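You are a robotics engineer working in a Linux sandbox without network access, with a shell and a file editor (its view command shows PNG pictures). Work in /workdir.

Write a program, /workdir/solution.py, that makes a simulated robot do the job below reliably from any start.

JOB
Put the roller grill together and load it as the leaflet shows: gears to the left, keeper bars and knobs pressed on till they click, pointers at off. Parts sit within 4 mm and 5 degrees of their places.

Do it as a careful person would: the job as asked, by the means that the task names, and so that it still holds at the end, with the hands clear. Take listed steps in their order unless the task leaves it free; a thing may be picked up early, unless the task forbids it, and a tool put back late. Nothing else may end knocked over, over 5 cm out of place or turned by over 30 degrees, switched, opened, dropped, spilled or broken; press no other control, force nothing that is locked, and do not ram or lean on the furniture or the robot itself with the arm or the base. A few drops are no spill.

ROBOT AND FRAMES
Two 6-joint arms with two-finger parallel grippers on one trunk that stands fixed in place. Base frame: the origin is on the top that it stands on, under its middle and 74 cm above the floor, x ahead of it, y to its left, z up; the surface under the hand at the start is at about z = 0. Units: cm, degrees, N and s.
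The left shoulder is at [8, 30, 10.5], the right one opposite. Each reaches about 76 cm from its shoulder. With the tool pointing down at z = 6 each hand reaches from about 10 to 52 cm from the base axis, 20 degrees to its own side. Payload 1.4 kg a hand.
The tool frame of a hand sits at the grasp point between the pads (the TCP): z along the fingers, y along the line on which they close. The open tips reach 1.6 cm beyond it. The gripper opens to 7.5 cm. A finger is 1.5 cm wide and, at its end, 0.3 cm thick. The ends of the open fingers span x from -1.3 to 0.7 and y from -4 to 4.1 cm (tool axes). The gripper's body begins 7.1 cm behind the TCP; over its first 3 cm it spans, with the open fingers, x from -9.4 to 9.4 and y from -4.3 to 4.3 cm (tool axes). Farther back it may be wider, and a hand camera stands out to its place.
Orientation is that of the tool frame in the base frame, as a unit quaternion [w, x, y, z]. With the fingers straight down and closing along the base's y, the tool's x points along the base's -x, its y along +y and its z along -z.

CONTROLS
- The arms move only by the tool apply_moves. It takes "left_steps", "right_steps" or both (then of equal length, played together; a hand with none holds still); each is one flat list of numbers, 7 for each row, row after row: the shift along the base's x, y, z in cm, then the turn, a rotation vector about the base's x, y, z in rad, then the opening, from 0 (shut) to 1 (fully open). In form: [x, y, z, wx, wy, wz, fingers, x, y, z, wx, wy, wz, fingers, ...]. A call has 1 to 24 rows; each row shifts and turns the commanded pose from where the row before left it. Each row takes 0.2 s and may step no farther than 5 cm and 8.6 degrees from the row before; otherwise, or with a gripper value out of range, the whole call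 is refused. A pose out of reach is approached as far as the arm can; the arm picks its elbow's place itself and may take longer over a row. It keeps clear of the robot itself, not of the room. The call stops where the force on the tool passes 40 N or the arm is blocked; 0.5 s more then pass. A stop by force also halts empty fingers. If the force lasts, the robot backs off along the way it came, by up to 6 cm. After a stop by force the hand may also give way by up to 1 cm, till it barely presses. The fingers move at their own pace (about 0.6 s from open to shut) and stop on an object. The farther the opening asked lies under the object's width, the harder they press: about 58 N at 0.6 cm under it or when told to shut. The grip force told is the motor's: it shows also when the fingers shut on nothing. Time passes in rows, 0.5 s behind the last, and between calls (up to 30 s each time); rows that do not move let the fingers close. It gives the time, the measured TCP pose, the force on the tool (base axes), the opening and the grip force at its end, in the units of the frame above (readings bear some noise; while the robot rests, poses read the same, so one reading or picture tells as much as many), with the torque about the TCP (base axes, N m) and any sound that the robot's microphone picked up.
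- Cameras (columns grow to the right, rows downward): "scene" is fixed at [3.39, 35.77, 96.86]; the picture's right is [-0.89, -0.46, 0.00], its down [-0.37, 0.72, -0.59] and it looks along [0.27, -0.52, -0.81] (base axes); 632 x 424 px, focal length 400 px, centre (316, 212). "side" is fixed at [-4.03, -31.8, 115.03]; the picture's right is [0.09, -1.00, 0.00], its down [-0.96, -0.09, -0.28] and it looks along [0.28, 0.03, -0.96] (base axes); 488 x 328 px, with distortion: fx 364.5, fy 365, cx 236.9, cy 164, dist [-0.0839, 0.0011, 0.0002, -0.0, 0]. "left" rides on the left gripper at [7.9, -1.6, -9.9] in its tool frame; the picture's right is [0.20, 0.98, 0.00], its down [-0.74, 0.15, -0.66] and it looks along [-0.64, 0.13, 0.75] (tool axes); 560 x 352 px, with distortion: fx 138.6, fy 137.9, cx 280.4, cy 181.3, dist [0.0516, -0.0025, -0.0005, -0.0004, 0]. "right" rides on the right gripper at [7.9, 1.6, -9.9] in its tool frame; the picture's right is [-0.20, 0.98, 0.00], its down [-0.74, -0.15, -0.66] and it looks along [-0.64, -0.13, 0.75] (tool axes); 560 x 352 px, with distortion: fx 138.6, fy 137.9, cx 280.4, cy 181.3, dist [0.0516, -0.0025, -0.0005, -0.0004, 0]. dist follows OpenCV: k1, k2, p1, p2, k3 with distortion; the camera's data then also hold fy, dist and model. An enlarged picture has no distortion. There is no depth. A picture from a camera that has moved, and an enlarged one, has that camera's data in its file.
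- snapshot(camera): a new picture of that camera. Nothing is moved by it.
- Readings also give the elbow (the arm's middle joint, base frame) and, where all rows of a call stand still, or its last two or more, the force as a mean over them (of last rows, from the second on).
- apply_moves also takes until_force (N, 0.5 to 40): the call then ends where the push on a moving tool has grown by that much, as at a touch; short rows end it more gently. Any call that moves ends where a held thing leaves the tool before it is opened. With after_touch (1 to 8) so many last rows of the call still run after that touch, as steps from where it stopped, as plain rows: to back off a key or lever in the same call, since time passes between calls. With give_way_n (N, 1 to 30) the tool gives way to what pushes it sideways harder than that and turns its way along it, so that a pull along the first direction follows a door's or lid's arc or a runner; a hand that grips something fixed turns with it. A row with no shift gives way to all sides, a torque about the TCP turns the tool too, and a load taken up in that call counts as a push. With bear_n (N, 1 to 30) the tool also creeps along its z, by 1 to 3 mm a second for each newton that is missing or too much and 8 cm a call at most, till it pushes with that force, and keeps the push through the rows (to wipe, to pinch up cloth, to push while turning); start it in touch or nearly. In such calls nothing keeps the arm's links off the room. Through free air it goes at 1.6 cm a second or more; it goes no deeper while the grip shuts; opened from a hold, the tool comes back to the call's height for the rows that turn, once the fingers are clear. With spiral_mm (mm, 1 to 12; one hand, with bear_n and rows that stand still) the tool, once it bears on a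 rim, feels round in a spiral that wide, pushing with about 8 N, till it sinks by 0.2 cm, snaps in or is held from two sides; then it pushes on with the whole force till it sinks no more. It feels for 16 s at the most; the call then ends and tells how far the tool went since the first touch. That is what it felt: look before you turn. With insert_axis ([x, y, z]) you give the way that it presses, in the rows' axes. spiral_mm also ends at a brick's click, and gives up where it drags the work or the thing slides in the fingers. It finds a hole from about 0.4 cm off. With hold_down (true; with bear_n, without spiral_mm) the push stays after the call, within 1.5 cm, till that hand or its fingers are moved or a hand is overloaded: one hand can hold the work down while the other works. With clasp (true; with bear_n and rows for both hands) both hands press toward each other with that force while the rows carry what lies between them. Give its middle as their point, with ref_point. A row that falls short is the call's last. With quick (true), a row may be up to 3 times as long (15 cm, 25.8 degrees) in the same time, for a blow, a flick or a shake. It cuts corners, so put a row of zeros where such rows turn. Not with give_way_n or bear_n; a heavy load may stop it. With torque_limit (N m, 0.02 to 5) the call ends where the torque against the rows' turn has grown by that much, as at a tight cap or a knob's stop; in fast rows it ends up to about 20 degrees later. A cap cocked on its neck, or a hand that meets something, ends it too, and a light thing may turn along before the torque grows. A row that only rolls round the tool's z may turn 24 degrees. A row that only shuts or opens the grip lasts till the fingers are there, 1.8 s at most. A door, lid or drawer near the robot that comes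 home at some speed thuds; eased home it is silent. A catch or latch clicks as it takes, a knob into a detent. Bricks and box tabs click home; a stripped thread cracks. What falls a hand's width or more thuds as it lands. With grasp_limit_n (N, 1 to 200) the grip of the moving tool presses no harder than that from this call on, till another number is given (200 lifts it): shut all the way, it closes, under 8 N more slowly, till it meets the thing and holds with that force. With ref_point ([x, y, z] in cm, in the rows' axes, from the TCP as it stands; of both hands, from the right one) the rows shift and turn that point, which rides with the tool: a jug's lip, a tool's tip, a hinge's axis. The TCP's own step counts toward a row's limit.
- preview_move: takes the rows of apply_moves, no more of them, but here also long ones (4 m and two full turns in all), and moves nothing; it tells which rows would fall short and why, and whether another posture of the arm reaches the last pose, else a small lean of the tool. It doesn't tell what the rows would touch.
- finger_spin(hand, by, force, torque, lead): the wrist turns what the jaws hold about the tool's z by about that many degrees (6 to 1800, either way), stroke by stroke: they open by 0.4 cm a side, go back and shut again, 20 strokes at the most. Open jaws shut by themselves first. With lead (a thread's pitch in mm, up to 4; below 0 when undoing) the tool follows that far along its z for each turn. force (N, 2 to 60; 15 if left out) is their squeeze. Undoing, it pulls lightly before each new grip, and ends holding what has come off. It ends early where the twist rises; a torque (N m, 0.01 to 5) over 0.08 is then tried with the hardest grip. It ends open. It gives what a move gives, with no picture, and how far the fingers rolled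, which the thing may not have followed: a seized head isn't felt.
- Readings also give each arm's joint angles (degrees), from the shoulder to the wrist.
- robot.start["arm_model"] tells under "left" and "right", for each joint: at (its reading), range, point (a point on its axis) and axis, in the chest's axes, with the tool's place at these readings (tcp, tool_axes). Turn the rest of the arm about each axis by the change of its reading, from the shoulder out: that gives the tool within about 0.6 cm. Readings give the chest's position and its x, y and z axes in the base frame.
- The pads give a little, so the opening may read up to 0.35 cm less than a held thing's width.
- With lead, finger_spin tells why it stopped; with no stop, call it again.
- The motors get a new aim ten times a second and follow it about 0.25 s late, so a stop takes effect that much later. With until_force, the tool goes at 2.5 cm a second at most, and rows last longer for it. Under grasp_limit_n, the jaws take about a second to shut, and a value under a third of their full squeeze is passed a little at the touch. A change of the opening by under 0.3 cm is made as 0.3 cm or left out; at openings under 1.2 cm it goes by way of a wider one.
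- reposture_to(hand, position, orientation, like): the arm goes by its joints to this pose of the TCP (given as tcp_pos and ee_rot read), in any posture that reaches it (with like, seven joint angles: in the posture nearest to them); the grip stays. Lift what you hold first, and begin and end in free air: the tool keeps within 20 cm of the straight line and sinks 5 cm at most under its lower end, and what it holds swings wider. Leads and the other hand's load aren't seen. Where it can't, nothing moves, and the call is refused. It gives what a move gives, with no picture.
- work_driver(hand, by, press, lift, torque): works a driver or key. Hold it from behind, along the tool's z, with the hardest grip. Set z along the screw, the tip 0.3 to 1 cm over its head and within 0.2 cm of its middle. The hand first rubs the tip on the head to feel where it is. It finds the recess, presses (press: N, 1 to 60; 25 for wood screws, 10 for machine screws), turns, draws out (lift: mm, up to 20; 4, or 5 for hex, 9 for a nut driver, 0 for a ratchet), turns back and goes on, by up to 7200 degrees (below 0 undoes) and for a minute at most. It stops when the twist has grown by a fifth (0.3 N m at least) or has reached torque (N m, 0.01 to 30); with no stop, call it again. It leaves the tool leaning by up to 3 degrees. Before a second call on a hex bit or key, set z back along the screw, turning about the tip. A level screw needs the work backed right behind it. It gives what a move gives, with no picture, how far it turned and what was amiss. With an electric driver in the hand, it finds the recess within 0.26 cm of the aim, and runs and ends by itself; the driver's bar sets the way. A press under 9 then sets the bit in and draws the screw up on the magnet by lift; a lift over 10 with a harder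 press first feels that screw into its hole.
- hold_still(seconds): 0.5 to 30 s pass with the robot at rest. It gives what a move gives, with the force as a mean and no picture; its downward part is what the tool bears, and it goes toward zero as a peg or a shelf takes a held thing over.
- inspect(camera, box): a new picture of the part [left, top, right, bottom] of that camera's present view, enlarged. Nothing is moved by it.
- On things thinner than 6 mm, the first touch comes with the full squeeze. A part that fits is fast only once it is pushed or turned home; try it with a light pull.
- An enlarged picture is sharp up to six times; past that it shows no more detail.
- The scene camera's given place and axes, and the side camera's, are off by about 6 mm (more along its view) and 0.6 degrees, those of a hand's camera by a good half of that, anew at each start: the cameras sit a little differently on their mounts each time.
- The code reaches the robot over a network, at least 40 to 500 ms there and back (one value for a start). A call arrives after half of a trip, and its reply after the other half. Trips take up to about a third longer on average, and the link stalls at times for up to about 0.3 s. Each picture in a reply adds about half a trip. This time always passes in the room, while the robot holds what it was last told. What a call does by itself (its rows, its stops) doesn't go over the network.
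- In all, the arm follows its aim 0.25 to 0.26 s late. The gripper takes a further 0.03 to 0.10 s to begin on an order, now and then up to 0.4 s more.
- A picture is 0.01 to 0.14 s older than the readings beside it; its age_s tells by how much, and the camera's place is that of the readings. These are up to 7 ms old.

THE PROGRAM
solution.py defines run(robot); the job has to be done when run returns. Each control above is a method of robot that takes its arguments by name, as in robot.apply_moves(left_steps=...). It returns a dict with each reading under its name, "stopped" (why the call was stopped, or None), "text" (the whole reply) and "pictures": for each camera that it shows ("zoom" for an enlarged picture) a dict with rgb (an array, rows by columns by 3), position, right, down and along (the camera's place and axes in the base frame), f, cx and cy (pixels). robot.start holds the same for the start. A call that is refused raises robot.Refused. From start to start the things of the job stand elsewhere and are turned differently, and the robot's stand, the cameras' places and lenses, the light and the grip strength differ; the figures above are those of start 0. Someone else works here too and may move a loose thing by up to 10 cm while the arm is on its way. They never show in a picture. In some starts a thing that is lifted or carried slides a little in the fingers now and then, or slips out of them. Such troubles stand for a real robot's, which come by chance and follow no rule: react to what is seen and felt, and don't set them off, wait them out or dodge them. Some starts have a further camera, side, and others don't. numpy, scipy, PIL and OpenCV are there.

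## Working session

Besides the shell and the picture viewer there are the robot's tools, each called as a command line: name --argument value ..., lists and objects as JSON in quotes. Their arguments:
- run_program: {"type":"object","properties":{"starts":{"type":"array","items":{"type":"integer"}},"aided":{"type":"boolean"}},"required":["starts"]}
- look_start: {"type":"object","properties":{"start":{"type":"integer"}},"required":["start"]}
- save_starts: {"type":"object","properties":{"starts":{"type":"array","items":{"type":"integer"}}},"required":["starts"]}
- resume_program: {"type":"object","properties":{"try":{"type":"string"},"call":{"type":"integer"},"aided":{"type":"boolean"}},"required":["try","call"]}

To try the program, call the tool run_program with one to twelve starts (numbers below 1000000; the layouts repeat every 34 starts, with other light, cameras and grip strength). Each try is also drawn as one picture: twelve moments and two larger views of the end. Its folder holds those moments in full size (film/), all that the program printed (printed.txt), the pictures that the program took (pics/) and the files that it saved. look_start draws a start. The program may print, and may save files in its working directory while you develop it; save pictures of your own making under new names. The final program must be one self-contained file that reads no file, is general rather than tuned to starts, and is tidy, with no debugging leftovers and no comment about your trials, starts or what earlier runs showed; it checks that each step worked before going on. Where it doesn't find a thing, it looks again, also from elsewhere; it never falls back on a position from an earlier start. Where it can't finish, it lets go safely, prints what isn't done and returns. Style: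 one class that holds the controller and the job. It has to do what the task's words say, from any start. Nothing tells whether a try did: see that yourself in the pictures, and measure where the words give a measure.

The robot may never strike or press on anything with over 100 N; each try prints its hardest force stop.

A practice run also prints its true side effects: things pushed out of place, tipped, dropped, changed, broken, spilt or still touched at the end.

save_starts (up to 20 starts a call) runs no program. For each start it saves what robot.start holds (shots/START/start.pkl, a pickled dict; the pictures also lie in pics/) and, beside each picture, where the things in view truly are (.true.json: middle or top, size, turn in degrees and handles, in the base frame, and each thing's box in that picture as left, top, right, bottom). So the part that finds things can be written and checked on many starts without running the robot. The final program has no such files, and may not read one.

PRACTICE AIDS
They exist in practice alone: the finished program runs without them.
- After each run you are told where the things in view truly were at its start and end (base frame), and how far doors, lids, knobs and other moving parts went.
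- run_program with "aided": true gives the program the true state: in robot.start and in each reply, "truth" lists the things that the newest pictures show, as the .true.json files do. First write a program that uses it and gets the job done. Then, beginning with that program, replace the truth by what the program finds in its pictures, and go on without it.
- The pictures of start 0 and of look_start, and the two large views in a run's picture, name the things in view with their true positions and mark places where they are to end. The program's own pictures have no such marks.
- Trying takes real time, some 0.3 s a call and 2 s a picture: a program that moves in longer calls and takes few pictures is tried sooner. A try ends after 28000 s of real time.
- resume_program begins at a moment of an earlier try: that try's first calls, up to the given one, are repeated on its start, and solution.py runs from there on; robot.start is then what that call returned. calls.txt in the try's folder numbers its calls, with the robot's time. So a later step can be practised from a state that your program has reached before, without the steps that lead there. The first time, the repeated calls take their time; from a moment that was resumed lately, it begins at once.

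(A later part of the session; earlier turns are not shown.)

```bash
cd /workdir; sed -n 1,420p solution.py
```

```text
"""Puts the roller grill together and loads it: pan, rollers, keeper bars, knobs, bratwursts.

Lengths are in cm, angles in radians, and poses are 4 x 4 matrices (or stacks of them).
The grill's frame has x to its right, y to its back and z up, with the origin under its middle.
"""
import contextlib
import functools
import itertools
import re
from types import SimpleNamespace as Record

import cv2
import numpy as np
from scipy import ndimage
from scipy.linalg import block_diag
from scipy.spatial import ConvexHull
from scipy.spatial.transform import Rotation

# ---------------------------------------------------------------- geometry

X, Y, Z = np.eye(3)
DEGREE = np.pi / 180
BRIGHT, DARK, ANY = (0.58, 0.58, 0.58), (-0.58, -0.58, -0.58), (0, 0, 0)
REDDISH, WOODEN = (0.9, -0.45, -0.45), (0.8, 0.1, -0.9)


def length(vectors):
    return np.sqrt(np.einsum("...i,...i", vectors, vectors))


def unit(vectors):
    return vectors / np.maximum(length(vectors), 1e-9)[..., None]


def turn(vectors):
    """The rotation matrices of rotation vectors."""
    vectors = np.asarray(vectors, float)
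    share = length(vectors)[..., None, None] / np.pi
    cross = vectors[..., [[0, 2, 1], [2, 0, 0], [1, 0, 0]]] * [[0, -1, 1], [1, 0, -1], [-1, 1, 0]]
    return np.eye(3) + np.sinc(share) * cross + np.sinc(share / 2) ** 2 / 2 * (cross @ cross)


def frame(positions, matrices):
    result = np.zeros(np.broadcast_shapes(np.shape(positions)[:-1], np.shape(matrices)[:-2]) + (4, 4))
    result[..., :3, :3], result[..., :3, 3], result[..., 3, 3] = matrices, positions, 1
    return result


def pose(positions=(0, 0, 0), vectors=(0, 0, 0)):
    return frame(positions, turn(vectors))


def spins(axis, angles):
    return pose(vectors=np.multiply.outer(angles, axis))


def inverse(poses):
    return frame(-(poses[..., None, :3, 3] @ poses[..., :3, :3])[..., 0, :], np.swapaxes(poses[..., :3, :3], -1, -2))


def carry(poses, points):
    moved = np.atleast_2d(points) @ np.swapaxes(poses[..., :3, :3], -1, -2) + poses[..., None, :3, 3]
    return moved if np.ndim(points) > 1 else moved[..., 0, :]


def twist(poses):
    """Position and rotation vector of poses, as six numbers each."""
    return np.concatenate([poses[..., :3, 3], Rotation.from_matrix(poses[..., :3, :3]).as_rotvec()], axis=-1)


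def untwist(numbers):
    return pose(numbers[..., :3], numbers[..., 3:])


def heading(poses):
    return np.arctan2(poses[..., 1, 0], poses[..., 0, 0])


def box(xs, ys, zs):
    return np.array(list(itertools.product(xs, ys, zs)), float)


def lathe(profile, axis=2, at=(0, 0, 0), sides=24):
    """Points of a body of revolution; the profile lists (place along the axis, radius)."""
    angles = (np.arange(sides) + 0.5) * 2 * np.pi / sides
    points = [(radius * np.cos(a), radius * np.sin(a), along) for along, radius in profile for a in angles]
    return np.roll(points, axis + 1, axis=1) + at


def rounded(xs, ys, zs, radius):
    """Points of a box with rounded edges."""
    ball = unit(np.array([d for d in itertools.product((-1, -0.41, 0, 0.41, 1), repeat=3) if max(map(abs, d)) == 1]))
    corners = box(*[(low + radius, high - radius) for low, high in (xs, ys, zs)])
    return (corners[:, None] + radius * ball).reshape(-1, 3)


def make_shape(solids, spacing=0.3):
    """A union of convex solids, each given as (points, tone): its faces and samples along its edges.

    The tone says how the solid's colour differs from what lies around it.
    """
    planes, rows, balls = [], [], []
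    for points, tone in solids:
        hull = ConvexHull(points)
        planes.append(np.unique(hull.equations.round(4), axis=0))
        middle = (points.min(0) + points.max(0)) / 2
        balls.append(np.r_[middle, length(points - middle).max()])
        for face, corner in itertools.product(range(len(hull.simplices)), range(3)):
            other = hull.neighbors[face, corner]
            first, second = hull.equations[[face, other], :3]
            if other < face or first @ second > 0.9995:
                continue
            a, b = points[np.delete(hull.simplices[face], corner)]
            count = int(length(b - a) / spacing) + 1
            rows += [np.hstack([a + (b - a) * (k + 0.5) / count, (b - a) / count, first, second, tone]) for k in range(count)]
    points, steps, first, second, tones = np.split(np.array(rows), 5, axis=1)
    return Record(planes=planes, balls=np.array(balls), points=points, steps=steps, first=first, second=second, tones=tones,
                  corners=box(*zip(points.min(0), points.max(0))))


def hidden(shape, eye, points, grow=-0.03):
    """Which points the shape hides from the eye; all in the shape's frame."""
    rays = points - eye
    centres = shape.balls[:, :3] - eye
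    along = np.clip(unit(rays) @ centres.T, 0, length(rays)[:, None])
    passes = length(centres) ** 2 - 2 * along * (unit(rays) @ centres.T) + along ** 2 < (shape.balls[:, 3] + max(grow, 0)) ** 2
    result = np.zeros(len(points), bool)
    for index in np.flatnonzero(passes.any(0)):
        planes, near = shape.planes[index], np.flatnonzero(passes[:, index] & ~result)
        outside = planes[:, :3] @ eye + planes[:, 3] - grow
        slope = rays[near] @ planes[:, :3].T
        crossing = -outside / np.where(np.abs(slope) < 1e-9, 1e-9, slope)
        enters = np.where(slope <= -1e-9, crossing, 0).max(1, initial=0)
        leaves = np.where(slope > -1e-9, crossing, 1).min(1, initial=1)
        result[near] = enters < leaves
    return result


def joined(shape, riders):
    """A shape with other shapes on it, each given as (shape, pose)."""
    parts = [(shape, np.eye(4)), *riders]
    turned = {name: np.vstack([getattr(part, name) @ place[:3, :3].T for part, place in parts]) for name in ("steps", "first", "second")}
    return Record(planes=[faces @ inverse(place) for part, place in parts for faces in part.planes],
                  balls=np.vstack([np.c_[carry(place, part.balls[:, :3]), part.balls[:, 3]] for part, place in parts]),
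                  points=np.vstack([carry(place, part.points) for part, place in parts]),
                  tones=np.vstack([part.tones for part, _ in parts]), corners=shape.corners, **turned)


def toneless(shape):
    """A shape as it shows against any background: only its bright marks keep their tone."""
    return Record(**{**vars(shape), "tones": shape.tones * (shape.tones == BRIGHT)})


def block(xs, ys, zs, radius=0.0):
    """A box with a rounded skin of this thickness, as an obstacle: its middle, half sizes and skin."""
    return np.r_[np.mean([xs, ys, zs], axis=1), np.ptp([xs, ys, zs], axis=1) / 2, radius]


def around(blocks):
    """The smallest block that holds all of these."""
    middles, halves = np.array(blocks)[:, :3], np.array(blocks)[:, 3:6] + np.array(blocks)[:, 6:]
    return block(*zip((middles - halves).min(0), (middles + halves).max(0)))


def block_shape(item):
    halves = item[3:6] + item[6]
    return make_shape([(box(*zip(item[:3] - halves, item[:3] + halves)), ANY)], 20)


def distance(points, blocks):
    """How far points lie outside the nearest of these blocks; negative inside."""
    result = np.inf
    for item in blocks:
        a, b, c = (np.abs(points[..., k] - item[k]) - item[3 + k] for k in range(3))
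        outside = np.sqrt(np.maximum(a, 0) ** 2 + np.maximum(b, 0) ** 2 + np.maximum(c, 0) ** 2)
        result = np.minimum(result, outside + np.minimum(np.maximum(np.maximum(a, b), c), 0) - item[6])
    return result


def beads(points, radius=0.0):
    """Balls of one radius at these points, which stand for a moving body in clearance checks."""
    return np.c_[points, np.full(len(points), radius)]


# ---------------------------------------------------------------- the things of the job

FLOOR, WALL_TOP, PANEL_TOP, SLOT_FLOOR, PITCH, BAY_MIDDLE = 1.2, 10.0, 10.05, 7.36, 3.6, 3.8
WALLS = (-6.5, 14.1)
FULL_WIDTH = 7.5
SHAFTS = ((-11.0, 5.4), (-11.0, -4.2))


def grill_solids():
    solids = [(box((-14.8, 14.8), (-10.5, 10.5), (0.55, FLOOR)), ANY),
              (rounded((-14.8, -7.2), (-10.5, 10.5), (FLOOR, PANEL_TOP), 0.45), REDDISH),
              (box((-5.8, 13.4), (9.85, 10.5), (FLOOR, 4.95)), ANY)]
    for middle in WALLS:
        xs = (middle - 0.69, middle + 0.69)
        solids.append((box(xs, (-10.5, 10.5), (FLOOR, SLOT_FLOOR)), ANY))
        for k in range(-3, 3):
            foot = np.clip((k * PITCH + 0.45, (k + 1) * PITCH - 0.45), -10.3, 10.3)
            outer = np.abs(foot) > 10
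            foot = np.where(outer, np.sign(foot) * 10.5, foot)
            top = np.where(outer, foot, foot + (0.28, -0.28))
            solids.append((np.vstack([box(xs, foot, (SLOT_FLOOR, WALL_TOP - 0.38)), box(xs, top, (WALL_TOP,))]), ANY))
        solids += [(lathe([(WALL_TOP, 0.3), (10.67, 0.3), (10.92, 0.18)], at=(middle, y, 0), sides=16), ANY) for y in (-9.3, 9.3)]
    for x, y in SHAFTS:
        solids.append((lathe([(PANEL_TOP, 0.28), (11.08, 0.28)], at=(x, y, 0), sides=16), np.negative(REDDISH)))
        tick = box((1.88, 2.37), (-0.06, 0.06), (-0.001, 0.001))
        solids += [(carry(pose((x, y, PANEL_TOP), -Z * (k + 2) * np.pi / 4), tick), (0, 0.7, 0.7)) for k in range(7)]
    return solids


def pan_solids():
    corner = lathe([(-1.2, 0.5), (-1.08, 0.73), (-0.8, 0.9), (0.78, 0.9)])
    body = (box((-8.27, 8.27), (-7.7, 9.5), [0])[:, None] + corner).reshape(-1, 3)
    return [(body, ANY), (rounded((-2.2, 2.2), (-10.4, -8.6), (-1.15, 1.22), 0.3), DARK)]


def roller_solids():
    return [(lathe([(-8.6, 1.31), (9.15, 1.31), (9.3, 1.16)], 0), ANY), (lathe([(-9.3, 1.52), (-8.6, 1.52)], 0), DARK),
            (lathe([(-10.8, 0.34), (-9.3, 0.34)], 0, sides=16), ANY), (lathe([(9.3, 0.34), (10.8, 0.34)], 0, sides=16), ANY)]


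def keeper_solids(roll=0.0):
    holes = [lathe([(z - 0.001, 0.44), (z + 0.001, 0.44)], at=(0, y, 0), sides=16) for y in (-9.3, 9.3) for z in (-0.69, 0.69)]
    return [(carry(spins(Y, roll), points), DARK) for points in [box((-0.8, 0.8), (-10.5, 10.5), (-0.69, 0.69))] + holes]


def knob_solids():
    return [(lathe([(-1, 1.55), (-0.5, 1.55), (0.72, 1.5), (0.84, 1.465), (0.93, 1.375), (0.965, 1.25)]), DARK),
            (box((-0.125, 0.125), (-1.37, -0.17), (0.98, 0.99)), BRIGHT),
            (np.vstack([box((-0.125, 0.125), (-1.63, -radius), [z]) for z, radius in ((-0.84, 1.55), (0.76, 1.5))]), BRIGHT)]


def shows_pointer(knob, eye):
    """Whether a knob's pointer, on its top or at its side, shows well enough from an eye to tell its heading."""
    way = unit(carry(inverse(knob), eye[:3, 3]))
    return way[2] > 0.5 or way[1] < -0.55


def knob_grasps(pitches, cost, sink):
    """Grasps of a knob; the more they lean, the more it matters that the pointer faces the hand camera."""
    grasps = make_grasps((0, 0, 0), range(0, 360, 15), pitches, [(0, cost)], sink)
    return [(tool, cost + max(tool[1, 0] / length(tool[:2, 0]) + 0.5, 0) * (0.5 + 6 * length(tool[:2, 2]) ** 2)) for tool, cost in grasps]


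def bratwurst_solids():
    caps = [(end * (5.6 + 1.1 * np.sin(a)), 1.07 * np.cos(a)) for end in (-1, 1) for a in np.radians([0, 20, 40, 60, 80])]
    return [(lathe(caps, 0), REDDISH)]


def finger_solids(width):
    """The two blades of a gripper that is open by this width, in its tool frame."""
    tip = box((-0.8, 0.7), (0.03, 0.28), (1.45,))
    neck = box((-2.4, 0.7), (0.04, 0.54), (-0.6,))
    root = box((-6.5, 0.7), (0.36, 2.46), (-5.35,))
    return [((np.vstack(piece) + Y * width / 2) * (1, side, 1), DARK) for side in (-1, 1) for piece in ((tip, neck), (neck, root))]


def gripper_solids(width):
    body = [box((-9.4, 0.8), (-width / 2 - 2.7, width / 2 + 2.7), (-7.3, -5.35)), box((-9.4, 0.4), (-5.2, 5.2), (-10, -7.3)),
            lathe([(-22, 3), (-10, 3)], at=(-4.4, 0, 0), sides=8)]
    return finger_solids(width) + [(points, DARK) for points in body]


def along(axis, half, count):
    return np.linspace(-half, half, count)[:, None] * axis


def make_grasps(centre, yaws, pitches, offsets, sink):
    """Ways to hold a thing near a point, each as (tool pose in its frame, cost).

    The fingers close along y turned by a yaw and lean about that line by a pitch. Their tips reach sink below
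    the centre. The offsets, each with its cost, move the grasp towards the hand camera's side.
    """
    grasps = []
    for yaw, pitch, (offset, cost) in itertools.product(np.radians(yaws), np.radians(pitches), offsets):
        tips = carry(spins(Y, np.pi - pitch), [(-0.8, 0, 1.5), (0.7, 0, 1.5), (-0.05, 0, 1.5)])
        shift = (-offset - tips[2, 0] / 2, 0, -sink - tips[:, 2].min())
        grasps.append((pose(centre, yaw * Z) @ pose(shift, (np.pi - pitch) * Y), cost + (pitch / 0.7) ** 2))
    return grasps


def pan_wall_grasps():
    walls = (((-9.05, 0.9, 0), 90), ((9.05, 0.9, 0), 90), ((0, 10.3, 0), 0))
    return [grasp for centre, yaw in walls
            for grasp in make_grasps(centre, (yaw, yaw + 180), (-15, 0, 15, 30), [(0, 2), (4, 3), (-4, 3)], 0.55)]


def make_kind(name, solids, spacing, blocks, grasps=(), makeshifts=(), **more):
    """A kind of thing. Beside its shape, its grasps and the blocks that stand for it as an obstacle, it has:

    makeshifts: further grasps, which serve only to move it about on the table;
    height, raised, lean: how high its middle lies over the table, how much higher on a stand, and how unevenly;
    flips, round: the turns that leave it the same, and whether any turn about its x axis does;
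    turns, doubtful: the turns that are hard to tell apart from afar, and by how much a turned fit has to be better;
    sure: the score of a fit that shows it for sure; fallen: its shapes where it has fallen over;
    toned: whether its tone still tells it apart in a hand; balls: what stands for it there; squeeze: the hardest grip it bears;
    width, gap, play: how wide it is between the fingers, and how much wider they open to take it and to let it go;
    seats, stops: its places in the grill, and the offsets from them at which it is lined up on the way in;
    drop: how far over its seat it is let go; lead: how far it is aimed towards the hand camera and the back, against its drift;
    clicks: whether it is pressed home; slack: how far off its seat it may end.
    """
    usual = dict(height=0.0, raised=0.0, lean=0.01, flips=spins(Z, [0]), turns=spins(Z, [0]), doubtful=0.0, round=False, sure=0.73,
                 fallen=[], toned=True, squeeze=200, gap=1.5, play=1.0, seats=[None], drop=0.0, lead=(0, 0), clicks=False, slack=0.45)
    every = [*grasps, *makeshifts]
    return Record(name=name, shape=make_shape(solids, spacing), blocks=blocks, grasps=np.array([tool for tool, _ in every]),
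                  costs=np.array([cost for _, cost in every]), barred=np.repeat([0, np.inf], [len(grasps), len(makeshifts)]),
                  **{**usual, **more})


PITCHES = (-30, -20, -10, 0, 8, 16, 24, 32, 39, 45)
BOTH_WAYS = spins(Z, [0, np.pi])
GRILL = make_kind(
    "grill", grill_solids(), 0.4,
    [block((-14.8, 14.8), (-10.5, 10.5), (0, FLOOR)), block((-14.8, -5.8), (-10.5, 10.5), (0, WALL_TOP)),
     block((13.4, 14.8), (-10.5, 10.5), (0, WALL_TOP)), block((-5.8, 13.4), (9.85, 10.5), (0, 5)),
     *[block((x, x), (y, y), (WALL_TOP, 10.8), 0.3) for x, y in (*SHAFTS, *itertools.product(WALLS, (-9.3, 9.3)))]])
LEAFLET = make_kind(
    "leaflet", [(box((-21.2, 21.2), (0, 0.1), (0, 30)), BRIGHT)], 1.0,
    [block((-21.2, 21.2), (-0.3, 0.6), (0, 30)), block((-12, 12), (0, 16), (0, 30))])
REST = make_kind(
    "roller rest", [(box((-7.5, 7.5), (-12, 12), (-0.35, 0.35)), WOODEN)], 0.4,
    [block((-7.5, 7.5), (-12, 12), (-0.35, 0.35)), *[block((x - 0.7, x + 0.7), (-11.8, 11.8), (0, 2.45)) for x in (-6, 6)]],
    height=0.35, flips=BOTH_WAYS, sure=0.58)
BOARD = make_kind(
    "sausage board", [(box((-6, 6), (-9, 9), (-0.3, 0.3)), BRIGHT)], 0.4,
    [block((-6, 6), (-9, 9), (-0.3, 0.3)), *[block((x - 0.5, x + 0.5), (-9, 9), (0, 1.9)) for x in (-4, 4)]],
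    height=0.3, flips=BOTH_WAYS, sure=0.58)
PAN = make_kind(
    "drip pan", pan_solids(), 0.4, [block((-9.15, 9.15), (-8.6, 10.4), (-1.2, 0.8)), block((-2.2, 2.2), (-10.4, -8.6), (-1.2, 1.2))],
    make_grasps((0, -9.43, 0), (0, 180), (-10, -5, 0, 5, 10, 20, 30, 40), [(0, 0), (1.2, 0.2), (-1.2, 0.2)], 0.6),
    pan_wall_grasps(), height=1.2, turns=pose(0.9 * Y) @ BOTH_WAYS @ pose(-0.9 * Y), doubtful=0.06, sure=0.75,
    width=2.0, play=1.6, drop=0.3, lead=(0.05, -0.06), slack=0.29,
    balls=beads(np.vstack([box(np.linspace(-8.2, 8.2, 5), np.linspace(-7.6, 9.4, 5), [-0.2]), [(0, -9.5, 0)]]), 0.95),
    seats=pose([(BAY_MIDDLE, -0.88, FLOOR + 1.2)]), stops=[(0, -1.2, 9), (0, -1.2, 4.5), (0, -1.2, 0.7), (0, 0, 0.15)])
ROLLER = make_kind(
    "roller", roller_solids(), 0.3, [block((-8.2, 8.4), (0, 0), (0, 0), 1.31)],
    make_grasps((0, 0, 0), (0, 180), PITCHES, [(2, 0), (3.5, 0.6), (0, 1.5)], 0.85),
    make_grasps((0, 0, 0), (0, 180), PITCHES[3:], [(6, 4), (-6, 4)], 0.85),
    height=1.4, raised=1.3, turns=BOTH_WAYS, round=True, sure=0.68, width=2.6, play=0.6,
    balls=np.vstack([beads(along(X, 7.9, 9), 1.31), beads(along(X, 10.5, 2), 0.35)]),
    seats=pose([(BAY_MIDDLE, k * PITCH, 7.7) for k in (2, 1, 0, -1, -2)]), stops=[(0, 0, 4.15)])
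KEEPER = make_kind(
    "keeper bar", keeper_solids(), 0.3, [block((-0.8, 0.8), (-10.5, 10.5), (-0.7, 0.7))],
    make_grasps((0, 0, 0), (90, -90), PITCHES, [(2, 0), (4, 0.8), (0, 1.5)], 0.35),
    make_grasps((0, 0, 0), (90, -90), PITCHES[3:], [(7, 4), (-7, 4)], 0.35),
    height=0.7, flips=BOTH_WAYS, sure=0.74, width=1.6, clicks=True, fallen=[make_shape(keeper_solids(np.pi / 2))],
    balls=beads(along(Y, 9.9, 13), 0.7), seats=pose([(x, 0, WALL_TOP + 0.7) for x in WALLS]), stops=[(0, 0, 1.35)])
TIPPING = 52 * DEGREE
KEEPER_ON_EDGE = make_kind(
    KEEPER.name, keeper_solids(np.pi / 2 - TIPPING), 0.3, KEEPER.blocks, height=1.05, width=1.38, gap=0.4, drop=-0.5, balls=KEEPER.balls)
KNOB = make_kind(
    "knob", knob_solids(), 0.15, [block((0, 0), (0, 0), (-0.6, -0.4), 1.57)],
    knob_grasps(PITCHES[2:], 0, 0.5),
    [(tool @ spins(X, roll * DEGREE), cost) for roll in (-20, -10, 10, 20) for tool, cost in knob_grasps(PITCHES[-2:], 4, 0.4)],
    height=1.0, turns=spins(Z, np.radians(range(0, 360, 20))), sure=0.7, toned=False, width=3.1, clicks=True,
    balls=beads(box((-0.4, 0.4), (-0.4, 0.4), [0]), 1.0), seats=pose([(x, y, PANEL_TOP + 0.96) for x, y in SHAFTS]),
    stops=[(0, 0, 1.25)])
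BRATWURST = make_kind(
    "bratwurst", bratwurst_solids(), 0.3, [block((-5.6, 5.6), (0, 0), (0, 0), 1.1)],
    make_grasps((0, 0, 0), (0, 180), PITCHES, [(0, 0), (1.5, 0.8), (-1.5, 1), (3, 4), (-3, 4)], 0.55),
    height=1.1, raised=1.0, lean=0.05, flips=BOTH_WAYS, round=True, sure=0.77, toned=False, squeeze=4,
    width=2.2, gap=0.9, play=0.8, drop=0.35, lead=(0.07, 0), slack=0.26,
    balls=beads(along(X, 5.6, 7), 1.1), seats=pose([(BAY_MIDDLE, k * PITCH, 9.3) for k in (1.5, 0.5, -0.5, -1.5)]), stops=[(0, 0, 1)])
PARTS = [PAN, ROLLER, KEEPER, KNOB, BRATWURST]
STANDS = [REST, BOARD]
RACKS = [(ROLLER, along(Y, 9.6, 5)), (BRATWURST, along(Y, 6.6, 4))]
FINGERS = make_kind("fingers", finger_solids(FULL_WIDTH), 0.3, [])
FEET = [block((2, 10), (y - 10, y + 10), (0, 2)) for y in (-30, 30)]
ROOM = [block((75, 99), (-200, 200), (0, 200)), block((-3, -3), (0, 0), (0, 60), 6), block((0, 0), (0, 0), (0, 9), 5.7)]
CELLS = box(range(4, 68, 4), range(-80, 81, 4), [0])


def make_thing(kind, place, score=1.0):
    """A thing in the room, with the score of its latest sighting. Once it is in the grill, seat is its pose there."""
    return Record(kind=kind, pose=place, score=score, seat=None)


def bounds(kind, place, margin):
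    """The corners of a box around a thing, with a margin at its sides."""
    return carry(place, kind.shape.corners + np.sign(kind.shape.corners) * (margin, margin, min(margin, 1)))


def gap_between(thing, other):
    """How far the middle line of a thing keeps from another thing."""
    return distance(carry(inverse(other.pose) @ thing.pose, thing.kind.balls[:, :3]), other.kind.blocks).min()


def overlap(first, second):
    """Whether two things would fill the same space."""
    if any(thing.kind.name in (REST.name, BOARD.name) for thing in (first, second)):
        return False
    return min(gap_between(first, second), gap_between(second, first)) < 0.6


def offset(kind, place, goal):
    """The shift and the turn by which a thing misses a goal, as far as they make a difference."""
    return min((twist(inverse(goal) @ place @ flip) * (1, 1, 1, not kind.round, 1, 1) for flip in kind.flips),
               key=lambda numbers: abs(numbers[5]))


def flattened(place):
    return pose(place[:3, 3], heading(place) * Z)


def levelled(kind, place):
    """The pose without a round thing's idle turn about its own axis, or without a flat thing's slight, unreal tilt."""
    if kind.round:
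        side = unit(np.cross(Z, place[:3, 0]))
        return frame(place[:3, 3], np.c_[place[:3, 0], side, np.cross(place[:3, 0], side)])
    return flattened(place) if place[2, 2] > np.cos(2.5 * DEGREE) else place


def alike(kind):
    """The turns that leave a thing looking the same."""
    return (kind.flips[:, None] @ spins(X, np.radians(range(-60, 61, 10) if kind.round else [0]))).reshape(-1, 4, 4)
```

```bash
cd /workdir; sed -n 420,860p solution.py
```

```text
# ---------------------------------------------------------------- fitting shapes to pictures

SECTOR = 15 * DEGREE


def camera_pose(picture):
    axes = np.transpose([picture["right"], picture["down"], picture["along"]])
    return frame(picture["position"], Rotation.from_matrix(axes).as_matrix())


def make_view(picture, eye):
    """An undistorted picture that was taken from the pose eye."""
    colours = picture["rgb"].astype(np.float32) + 25
    return Record(eye=eye, f=picture["f"], centre=np.array([picture["cx"], picture["cy"]]) - 0.5, colours=colours, screens=[],
                  blurred=functools.cache(lambda width: cv2.GaussianBlur(colours, (0, 0), width)))


def project(view, points):
    """The pixels of points in the camera's frame."""
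    return view.centre + view.f * points[..., :2] / np.maximum(points[..., 2:], 1e-3)


def sample(image, pixels):
    pixels = pixels.astype(np.float32)
    return cv2.remap(image, pixels[..., 0], pixels[..., 1], cv2.INTER_LINEAR, borderMode=cv2.BORDER_REPLICATE)


def spread(shift, tilt, rise=None, swing=None):
    """The covariance of a pose with these standard deviations; along and about z they may differ."""
    return np.diag([shift, shift, shift if rise is None else rise, tilt, tilt, tilt if swing is None else swing]) ** 2


def spread_from(source, doubt):
    """The covariance that a doubt about the frame source amounts to in its parent frame."""
    lever = np.cross(np.eye(3), source[:3, 3]) @ source[:3, :3]
    passing = np.block([[source[:3, :3], lever], [np.zeros((3, 3)), source[:3, :3]]])
    return passing @ doubt @ passing.T


def in_sight(view, points, screens):
    """Which of these points lie in the picture and behind none of the screens (shape, pose, growth)."""
    local = carry(inverse(view.eye), points)
    pixels = project(view, local)
    result = (local[:, 2] > 1.5) & (pixels > 3).all(1) & (pixels < np.subtract(view.colours.shape[1::-1], 4)).all(1)
    for shape, place, grow in screens:
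        back = inverse(place)
        result[result] = ~hidden(shape, carry(back, view.eye[:3, 3]), carry(back, points[result]), grow)
    return result


def outline(shape, eye, most):
    """Up to so many of the shape's edge samples that show from an eye in its frame.

    Edges of a rare direction or tone tell the most, so they get more weight.
    """
    rays = eye - shape.points
    first, second = (rays * shape.first).sum(1) > 0, (rays * shape.second).sum(1) > 0
    rim = first != second
    chosen = np.flatnonzero(rim | (first & second & ((shape.first * shape.second).sum(1) < 0.75)))
    stride = int(len(chosen) / most) + 1
    chosen = chosen[::stride]
    chosen = chosen[~hidden(shape, eye, shape.points[chosen])]
    steps, tones = shape.steps[chosen] * stride, shape.tones[chosen] * rim[chosen, None]
    groups = np.abs(steps).argmax(1) + 3 * tones.any(1)
    return Record(points=shape.points[chosen], steps=steps, tones=tones, outward=shape.first[chosen] + shape.second[chosen],
                  rarity=(np.bincount(groups, length(steps))[groups] + 2) ** -0.5)


def seen_outline(view, shape, place, screens, most):
    """The part of a shape's outline that the view shows, with its share of the whole."""
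    line = outline(shape, carry(inverse(place), view.eye[:3, 3]), most)
    shown = in_sight(view, carry(place, line.points), [*view.screens, *screens])
    return Record(share=shown.sum() / max(len(shown), 1), **{name: values[shown] for name, values in vars(line).items()})


def find_edges(view, line, place, blur):
    """The picture's edges across each sample of an outline, and how a small move of the shape shifts the samples."""
    local = inverse(view.eye) @ place
    points = carry(local, line.points)
    pixels = project(view, points)
    along = 10 * (project(view, carry(local, line.points + line.steps / 10)) - pixels)
    across = unit(along) @ [[0, 1], [-1, 0]]
    across[((project(view, carry(local, line.points + line.outward / 50)) - pixels) * across).sum(1) < 0] *= -1
    stride = max(1, round(blur / 1.5) / 2)
    offsets = stride * np.arange(-int(3 * blur / stride) - 3, int(3 * blur / stride) + 4)
    image = view.blurred(0.7 * stride)
    aside = unit(along) * np.clip(length(along) / 3, 0.5, 2.5)[:, None]
    profiles = sum(sample(image, (pixels + k * aside)[:, None] + across[:, None] * offsets[:, None]) for k in (-1, 0, 1))
    change = (profiles[:, :-2] - profiles[:, 2:]) / ndimage.uniform_filter1d(profiles.mean(2), 7, axis=1)[:, 1:-1, None]
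    strength = np.where(line.tones.any(1)[:, None], np.maximum((change * line.tones[:, None]).sum(2), 0), length(change))
    before, here, after = strength[:, :-2], strength[:, 1:-1], strength[:, 2:]
    peaks = (here > before) & (here >= after)
    pull = (view.f / points[:, 2:] * np.c_[across, -(across * points[:, :2]).sum(1) / points[:, 2]]) @ local[:3, :3]
    return Record(offsets=offsets[2:-2] + peaks * stride / 2 * (before - after) / np.minimum(before - 2 * here + after, -1e-9),
                  weights=peaks * here ** 2 / (here ** 2 + 0.08 ** 2) * (0.3 + 0.7 * here / (here.max(1, keepdims=True) + 1e-9)),
                  sizes=np.minimum(length(along) / 4 / stride, 1), slopes=np.c_[pull, np.cross(line.points, pull)])


def fit(view, shape, guess, doubt, screens=(), start=None):
    """Moves a shape from a guessed pose, which has this covariance, until its outline lies on the picture's edges.

    The score is the share of the visible outline that has found an edge.
    """
    place, prior = guess if start is None else start, np.linalg.inv(doubt)
    lever = length(shape.corners).max() / 2
    slack = np.sqrt(np.diag(doubt)[:3].max() + lever ** 2 * np.diag(doubt)[3:].max())
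    blur = np.clip(view.f * slack / length(guess[:3, 3] - view.eye[:3, 3]), 2, 20)
    blurs = np.geomspace(blur, 1, int(2 * np.log(blur)) + 2)
    for count, blur in enumerate(blurs):
        if count == 0 or count == len(blurs) - 2:
            line = seen_outline(view, shape, place, screens, 400 if blur > 2 else 1500)
        if len(line.points) < 10:
            return Record(shape=shape, pose=guess, doubt=doubt, score=0.0, share=0.0)
        edges = find_edges(view, line, place, blur)
        strayed, step = twist(inverse(guess) @ place), np.zeros(6)
        for _ in range(6):
            near = edges.weights * np.exp(-0.5 * ((edges.offsets - (edges.slopes @ step)[:, None]) / blur) ** 2)
            found = near.sum(1) / (near.sum(1) + 0.15)
            trusted = edges.slopes.T * found * edges.sizes / (2 * blur) ** 2
            knowledge = trusted @ edges.slopes + prior
            step = np.linalg.solve(knowledge, trusted @ ((near * edges.offsets).sum(1) / (near.sum(1) + 1e-9)) - prior @ strayed)
        place = place @ untwist(step)
    score = np.average(found, weights=edges.sizes * line.rarity)
    return Record(shape=shape, pose=place, doubt=np.linalg.inv(knowledge), score=score, share=line.share)


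def best_of(fits):
    return max(fits, key=lambda found: found.score)


def edge_maps(view, middle, span, scale):
    """The view laid onto the level plane around a point, as a function that gives its edges of a tone and direction."""
    steps = (np.arange(int(span * scale) + 1) - span * scale / 2) / scale
    points = middle + np.dstack([*np.meshgrid(steps, steps), np.zeros((len(steps),) * 2)])
    pixels = project(view, carry(inverse(view.eye), points))
    blur = 0.5 * view.f / length(middle - view.eye[:3, 3]) / scale
    image = sample(view.blurred(blur), pixels)
    shown = in_sight(view, points[::3, ::3].reshape(-1, 3), view.screens).reshape(points[::3, ::3].shape[:2])
    shown = cv2.resize(shown.astype(np.float32), image.shape[:2])
    slopes = [cv2.Sobel(image, -1, *order) / 4 / cv2.blur(image.mean(2), (5, 5))[..., None] for order in ((1, 0), (0, 1))]
    total = length(slopes[0]) ** 2 + length(slopes[1]) ** 2 + 1e-9

    @functools.cache
    def edges(tone, direction):
        change = -np.cos(direction * SECTOR) * slopes[0] - np.sin(direction * SECTOR) * slopes[1]
        strength = np.maximum(change @ tone, 0) if any(tone) else length(change)
        result = shown * strength ** 2 / (strength ** 2 + 0.12 ** 2) * (length(change) ** 2 / total) ** 4
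        return cv2.GaussianBlur(cv2.dilate(result.astype(np.float32), np.ones((3, 3))), (0, 0), 0.8)

    return edges


def propose(view, kind, middle, reach):
    """Level poses at a point's height and near it, the likeliest first, at which the view has edges like a thing's outline."""
    size, top = length(kind.shape.corners[:, :2]).max(), kind.shape.corners[:, 2].max()
    scale, level, eye = min(4, 40 / size), middle + max(top - 1.5, 0) * Z, view.eye[:3, 3]
    border, side = int((size + 3) * scale), int(2 * reach * scale)
    edges = edge_maps(view, level, (side + 2 * border) / scale, scale)
    yaws = np.linspace(0, 2 * np.pi / len(kind.flips), int(10 * size / len(kind.flips)), endpoint=False)
    scores = np.zeros((len(yaws), side, side), np.float32)
    for score, place in zip(scores, pose(middle, yaws[:, None] * Z)):
        line = outline(kind.shape, carry(inverse(place), eye), 70 * max(top, 2))
        rays = carry(place, np.array([line.points, line.points + line.steps, line.points + line.outward / 50])) - eye
        here, onward, outward = (eye + rays * (level[2] - eye[2]) / rays[..., 2:] - level) @ (1, 1j, 0)
        across = 1j * (onward - here) * np.sign(((outward - here) / (onward - here)).imag)
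        weights = abs(across) * line.rarity * (line.points[:, 2] > top - 3.1) * (abs(here) * scale < border)
        corners = np.round(border + np.c_[here.real, here.imag] * scale).astype(int)
        directions = np.round(np.angle(across) / SECTOR).astype(int) % round(2 * np.pi / SECTOR)
        samples = zip(*(item.tolist() for item in (weights / weights.sum(), corners, directions, line.tones)))
        for weight, (column, row), direction, tone in samples:
            if weight:
                score += weight * edges(tuple(tone), direction)[row:row + side, column:column + side]
    window = (len(yaws) // 3, int(3 * scale), int(3 * scale))
    peaks = np.argwhere((scores > 0.22) & (scores == ndimage.maximum_filter(scores, window, mode=("wrap", "nearest", "nearest"))))
    peaks = peaks[np.argsort(-scores[tuple(peaks.T)])]
    return pose(middle + (peaks[:, ::-1] - side / 2) * (1, 1, 0) / scale, yaws[peaks[:, :1]] * Z)


def seen_at(view, place, height):
    """A pose after it has slid along the line of sight to this height."""
    ray = place[:3, 3] - view.eye[:3, 3]
    return pose(ray * (height - place[2, 3]) / ray[2]) @ place


def spot_grill(view):
    """The two rough poses of the grill that go with the biggest red patch over the table, its control box."""
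    xs, ys = np.meshgrid(np.arange(8, 62, 0.5), np.arange(-50, 50, 0.5))
    points = np.dstack([xs, ys, np.full(xs.shape, 8.5)])
    colours = np.log(sample(view.colours, project(view, carry(inverse(view.eye), points))))
    shown = in_sight(view, points.reshape(-1, 3), []).reshape(xs.shape)
    red, green, blue = np.moveaxis(colours - np.median(colours[shown], axis=0), -1, 0)
    patches = ndimage.label(ndimage.binary_opening(shown & (red - green > 0.25) & (red - green > 2.5 * (green - blue)), iterations=2))[0]
    sizes = np.bincount(patches.ravel(), patches.ravel() > 0)
    if sizes.max() < 250:
        return []
    centre, sides, angle = cv2.minAreaRect(points[patches == sizes.argmax(), :2].astype(np.float32))
    return [pose((*centre, 0), np.radians(angle + 90 * (sides[0] > sides[1]) + flip) * Z) @ pose(11 * X) for flip in (0, 180)]


# ---------------------------------------------------------------- the arms

JOINTS = [0, 1, 3, 4, 5, 6]
STRAIGHT_AHEAD = np.array([0, 0, 90, 0, 90, 0]) * DEGREE
FRICTION = np.array([0.45, 1.3, 1.0, 1.2, 1.2, 0.9]) * DEGREE
LAGS = np.radians([[-0.4, -1.6, -1.2, -1.45, -1.05, -0.9], [0.4, 1.0, 0.9, 1.15, 1.05, 0.9]])
STIFFNESS = np.array([80, 80, 80, 10, 10, 10])
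FINGER_BEADS = 48
ARM_DOUBT = spread(0.07, 0.003)
VIEW_DOUBT = spread(0.2, 0.006)
ARM_ERRORS = np.r_[np.array([1, 0.7, 0.7, 3, 2, 2]) * DEGREE, 0.3, 0.3, 0.4, [0.4 * DEGREE] * 3, 1, 1, 0.2]
GRIP_DOUBT = np.diag([0.4, 0.12, 0.3, 0.015, 0.05, 0.02]) ** 2


def make_arm(start, name):
    """An arm's model, with its angles counted from the posture that holds the hand straight ahead."""
    model = start["arm_model"][name]
    chest = frame(start["chest position"], np.transpose(start["chest axes"]))
    tool = chest @ frame(model["tcp"], Rotation.from_matrix(np.transpose(model["tool_axes"])).as_matrix())
    arm = Record(name=name, points=carry(chest, model["point"])[JOINTS], offsets=np.zeros(6), shift=np.zeros(3),
                 axes=unit(np.array(model["axis"])[JOINTS] @ chest[:3, :3].T))
    moves = links(arm, STRAIGHT_AHEAD - np.radians(model["at"])[JOINTS])
    arm.points = np.array([carry(move, point) for move, point in zip(moves, arm.points)])
    arm.signs = np.sign([(move[:3, :3] @ axis).sum() for move, axis in zip(moves, arm.axes)])
    arm.axes = np.array([Z, Y, Y, Y, Z, X])
    arm.tool = moves[5] @ tool
    arm.wrist = np.r_[arm.points[4, :2], arm.points[5, 2]]
    arm.limits = np.sort((np.radians(model["range"])[JOINTS] - STRAIGHT_AHEAD[:, None]) * arm.signs[:, None]).T
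    arm.limits[0, 2] = -58 * DEGREE
    arm.parked = arm.arrival = np.array([np.sign(arm.points[0, 1]) * 65, -8, 0, 65, 0, 0]) * DEGREE
    arm.mount = arm.given_mount = inverse(tool) @ camera_pose(start["pictures"][name])
    arm.lags, arm.opening, arm.load, arm.views = LAGS, FULL_WIDTH, None, []
    return arm


def links(arm, angles):
    """How each of the six links has moved at these joint angles."""
    turns = turn(angles[..., None] * arm.axes)
    hinges = frame(arm.points - (turns @ arm.points[..., None])[..., 0], turns)
    hinges[..., 0, :3, 3] += arm.shift
    return list(itertools.accumulate(np.moveaxis(hinges, -3, 0), np.matmul))


def tool_at(arm, angles):
    return links(arm, angles)[5] @ arm.tool


def angles_for(arm, tools):
    """The joint angles for tool poses, and how far they keep from the joints' ends (negative: out of reach)."""
    moves = tools @ inverse(arm.tool)
    wrist = carry(moves, arm.wrist) - arm.points[0] - arm.shift
    swing = np.arctan2(wrist[..., 1], wrist[..., 0])
    rest = turn(-swing[..., None] * Z) @ moves[..., :3, :3]
    pitch = np.arctan2(-rest[..., 2, 0], rest[..., 0, 0])
    shoulder, upper, fore, hand = np.diff(np.vstack([arm.points[:4], arm.wrist]), axis=0) @ (1, 0, -1j)
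    span = length(wrist[..., :2]) - 1j * wrist[..., 2] - shoulder - hand * np.exp(1j * pitch)
    cosine = (abs(span) ** 2 - abs(upper) ** 2 - abs(fore) ** 2) / (2 * abs(upper * fore))
    elbow = np.arccos(np.clip(cosine, -1, 1)) - np.angle(fore / upper)
    lean = np.angle(span / (upper + fore * np.exp(1j * elbow)))
    angles = np.stack([swing, lean, elbow, pitch - lean - elbow, np.arcsin(np.clip(rest[..., 1, 0], -1, 1)),
                       np.arctan2(-rest[..., 1, 2], rest[..., 1, 1])], axis=-1)
    return angles, room(arm, angles)


def room(arm, angles):
    """How far the joints keep from their ends. The elbow's room counts half, as an outstretched arm is unsteady."""
    readings = angles - arm.offsets
    return np.minimum((readings - arm.limits[0]) * (1, 1, 0.5, 1, 1, 1), arm.limits[1] - readings).min(-1)


def strain(arm, angles):
    """The friction of each joint as a share of its usual one; that of the shoulder grows with the reach."""
    reach = length(carry(links(arm, angles)[2], arm.points[3])[:2] - arm.points[0, :2])
    return np.r_[1, 0.15 + reach / 32, np.ones(4)]


def hand_beads(arm, width):
    """The fingers, the gripper's body and its camera as balls in the tool frame."""
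    levels = [(1.45, -0.8, 0.28, 3), (0.8, -1.3, 0.36, 3), (0.1, -1.85, 0.45, 3), (-0.6, -2.4, 0.54, 3),
              (-1.7, -3.35, 1.0, 4), (-2.9, -4.4, 1.47, 4), (-4.1, -5.4, 1.95, 4)]
    blade = np.vstack([box(np.linspace(back, 0.7, count), [width / 2 + thick], [z]) for z, back, thick, count in levels])
    body = [box(np.linspace(-8.2, -0.4, 4), np.linspace(-half, half, 4), [z]) for half, z in ((width / 2 + 1.5, -6.5), (4, -8.6))]
    camera = carry(arm.mount, -1.8 * Z)
    return np.vstack([beads(blade), beads(blade * (1, -1, 1)), beads(np.vstack(body), 1.3), beads([camera], 2.6),
                      beads(np.linspace(camera, (-4.4, 0, -13), 5)[1:-1], 1.2), beads([(-4.4, 0, -13)], 3.6)])


def link_beads(arm, moves):
    """Upper arm, forearm and wrist as balls, for links that have moved like this."""
    upper, fore = np.linspace(*arm.points[1:3], 6)[1:], np.linspace(*arm.points[2:4], 6)[1:]
    return np.concatenate([carry(moves[1], upper), carry(moves[2], fore), carry(moves[3], [arm.wrist, arm.wrist + 6.5 * Z])], axis=-2), 4.5


def arm_blocks(arm):
    """An arm as an obstacle: its foot, its upper arm and the rest, each as (link, blocks)."""
    foot, shoulder, elbow, wrist = arm.points[:4]
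    return [(0, [block(*np.transpose([foot - 6 * Z, foot + 4 * Z]), 5.9)]), (1, [block(*np.transpose([shoulder, elbow]), 5.3)]),
            (2, [block(*np.transpose([elbow, wrist]), 4.5)]),
            (5, [block(*np.transpose([arm.wrist + (0, -5, -12), arm.wrist + (17, 5, 4)]), 2)])]


def backed_off(tools, rise, upright=False):
    """Tool poses that are raised by so much: upright, or else drawn up and a little back in the plane of the fingers."""
    return pose(rise * (Z if upright else unit(Z - tools[..., 2:3, 1] * tools[..., :3, 1] - 0.6 * tools[..., :3, 2]))) @ tools


def leaned_back(arm, angles, rise):
    """The joint angles after the shoulder alone has raised the hand by so much."""
    return angles - np.eye(6)[1] * rise / max(length(tool_at(arm, angles)[:2, 3] - arm.points[0, :2]), 20)


def rows_through(arm, aims):
    """The rows of apply_moves that lead an arm's command on through these joint readings."""
    tools = tool_at(arm, np.vstack([arm.aim, aims]))
    return np.c_[np.diff(tools[:, :3, 3], axis=0), twist(tools[1:] @ inverse(tools[:-1]))[:, 3:], np.full(len(aims), arm.opening / FULL_WIDTH)]


def eased(rows):
    """Shares of a way that begin and end gently, where the longest step is about 1 / rows of it."""
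    count = int(1.5 * rows) + 2
    return (1 - np.cos(np.arange(1, count + 1) * np.pi / count)) / 2


# ---------------------------------------------------------------- the controller and the job

LIFT = 3.5
RELAY_COST = 5
HOPELESS = 60
Setback = RuntimeError


def require(condition, trouble):
    if not condition:
        raise Setback(trouble)


class GrillBuilder:
    """Moves the arms, keeps track of what the hand cameras have seen, and does the job."""

    def __init__(self, robot):
        self.robot = robot
        self.random = np.random.default_rng(0)
        self.arms = [make_arm(robot.start, name) for name in ("left", "right")]
        self.grill = make_thing(GRILL, pose(35 * X))
        self.table = block((-6, 74), (-40, 40), (-50, 50))
        self.focus = self.drop_zone = 35 * X
        self.things, self.ghosts, self.tried, self.trouble = [], [], [], None
        self.shown = np.zeros(len(CELLS))
        self.latched = self.grill_known = False
        self.state = self.state_doubt = None
        self.unseen = [block((17, 75), (-200, 200), (0, 11.5)), block((47, 75), (-200, 200), (0, 18)), block((55, 75), (-200, 200), (0, 28))]
        self.note(robot.start)

    def attempt(self, step, *arguments):
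        """Runs a step and tells whether it worked. A picture or a posture that defeats the arithmetic is a setback, too."""
        try:
            step(*arguments)
        except (Setback, ValueError, self.robot.Refused) as trouble:
            self.trouble = trouble
            return False
        return True

    def other(self, arm):
        return self.arms[arm is self.arms[0]]

    def forget(self, thing):
        self.things = [other for other in self.things if other is not thing]

    def loose(self, *kinds):
        return [thing for thing in self.things if thing.seat is None and any(thing.kind is kind for kind in kinds)]

    def seated(self, *kinds):
        return [thing for thing in self.things if thing.seat is not None and any(thing.kind is kind for kind in kinds)]

    def vacant(self, kind):
        return [seat for seat in kind.seats if not any(np.array_equal(seat, thing.seat) for thing in self.seated(kind))]

    # ------------------------------------------------------------ moving

    def note(self, reply):
        self.reply = reply
        for sound in re.findall("snap|click|pop", " ".join(re.findall("^heard.*", reply["text"], re.MULTILINE))):
            self.latched = sound != "pop"
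        for arm in self.arms:
            arm.readings = arm.signs * (np.radians(reply[f"{arm.name}_joint angles"])[JOINTS] - STRAIGHT_AHEAD)
            arm.angles = arm.readings + arm.offsets
            arm.hand = tool_at(arm, arm.angles)
            arm.width = reply[f"{arm.name}_width"]
            if arm.load:
                arm.load.pose = arm.hand @ arm.load.grip

    def send(self, arm, aims, **options):
        """Commands these joint readings one after the other; false if the robot stopped on the way."""
        dense = []
        for first, last in itertools.pairwise([arm.aim, *aims]):
            step = twist(inverse(tool_at(arm, first)) @ tool_at(arm, last))
            dense += list(np.linspace(first, last, int(max(length(step[:3]) / 4.3, length(step[3:]) / 0.135)) + 2)[1:])
        for part in np.array_split(dense, (len(dense) + 23) // 24):
            self.note(self.robot.apply_moves(**{f"{arm.name}_steps": rows_through(arm, part).ravel().tolist()}, **options))
            stopped, short = self.reply["stopped"], "out of reach" in self.reply["text"]
            arm.aim = part[-1]
            if stopped or short:
                for each in self.arms:
                    self.settle(each)
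                break
        if arm.load and ("left the tool" in str(stopped) or arm.width < arm.load.width - 0.7):
            thing, arm.load = arm.load, None
            self.forget(thing)
            self.focus = self.drop_zone = thing.pose[:3, 3] * (1, 1, 0)
            raise Setback(f"the {thing.kind.name} slipped out of the fingers")
        return not (stopped or short)

    def settle(self, arm):
        """Makes the pose that an arm has reached its commanded one, where that is in doubt."""
        arm.aim = arm.readings
        position, orientation, like = (list(map(float, self.reply[f"{arm.name}_{key}"])) for key in ("tcp_pos", "ee_rot", "joint angles"))
        with contextlib.suppress(self.robot.Refused):
            self.note(self.robot.reposture_to(hand=arm.name, position=position, orientation=orientation, like=like))

    def drive(self, arm, path):
        """Leads the joints through these angles, aiming past each by the lag that its friction causes."""
        aims, reached, ways, shares = [arm.aim], arm.angles, np.zeros(6), strain(arm, path[-1])
        for angles in path:
            moving = np.abs(angles - reached) > 0.07 * DEGREE
            ways = np.where(moving, np.sign(angles - reached), ways)
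            reached = np.where(moving, angles, reached)
            lags = np.where(ways > 0, arm.lags[1], arm.lags[0])
            aims.append(np.where(moving, np.clip(angles - arm.offsets + shares * lags, *arm.limits), aims[-1]))
        require(self.send(arm, aims[1:]), f"the {arm.name} arm met something")
        news = np.clip(ways * (arm.aim - arm.readings) / shares, -0.5 * FRICTION, 3 * FRICTION) - ways * lags
        arm.lags = arm.lags + (0.4 * ways + [[-0.2], [0.2]] * np.abs(ways)) * news
        if np.abs(arm.aim - arm.readings).max() > 4.5 * DEGREE:
            self.settle(arm)

    def miss(self, arm, angles):
        """How far the hand is from where these angles would put it."""
        return length(twist(inverse(arm.hand) @ tool_at(arm, angles)) * (1, 1, 1, 8, 8, 8))

    def slide(self, arm, tool, pace):
        """Moves the hand straight to a pose, by at most pace cm in a row."""
        way = twist(inverse(arm.hand) @ tool)
```

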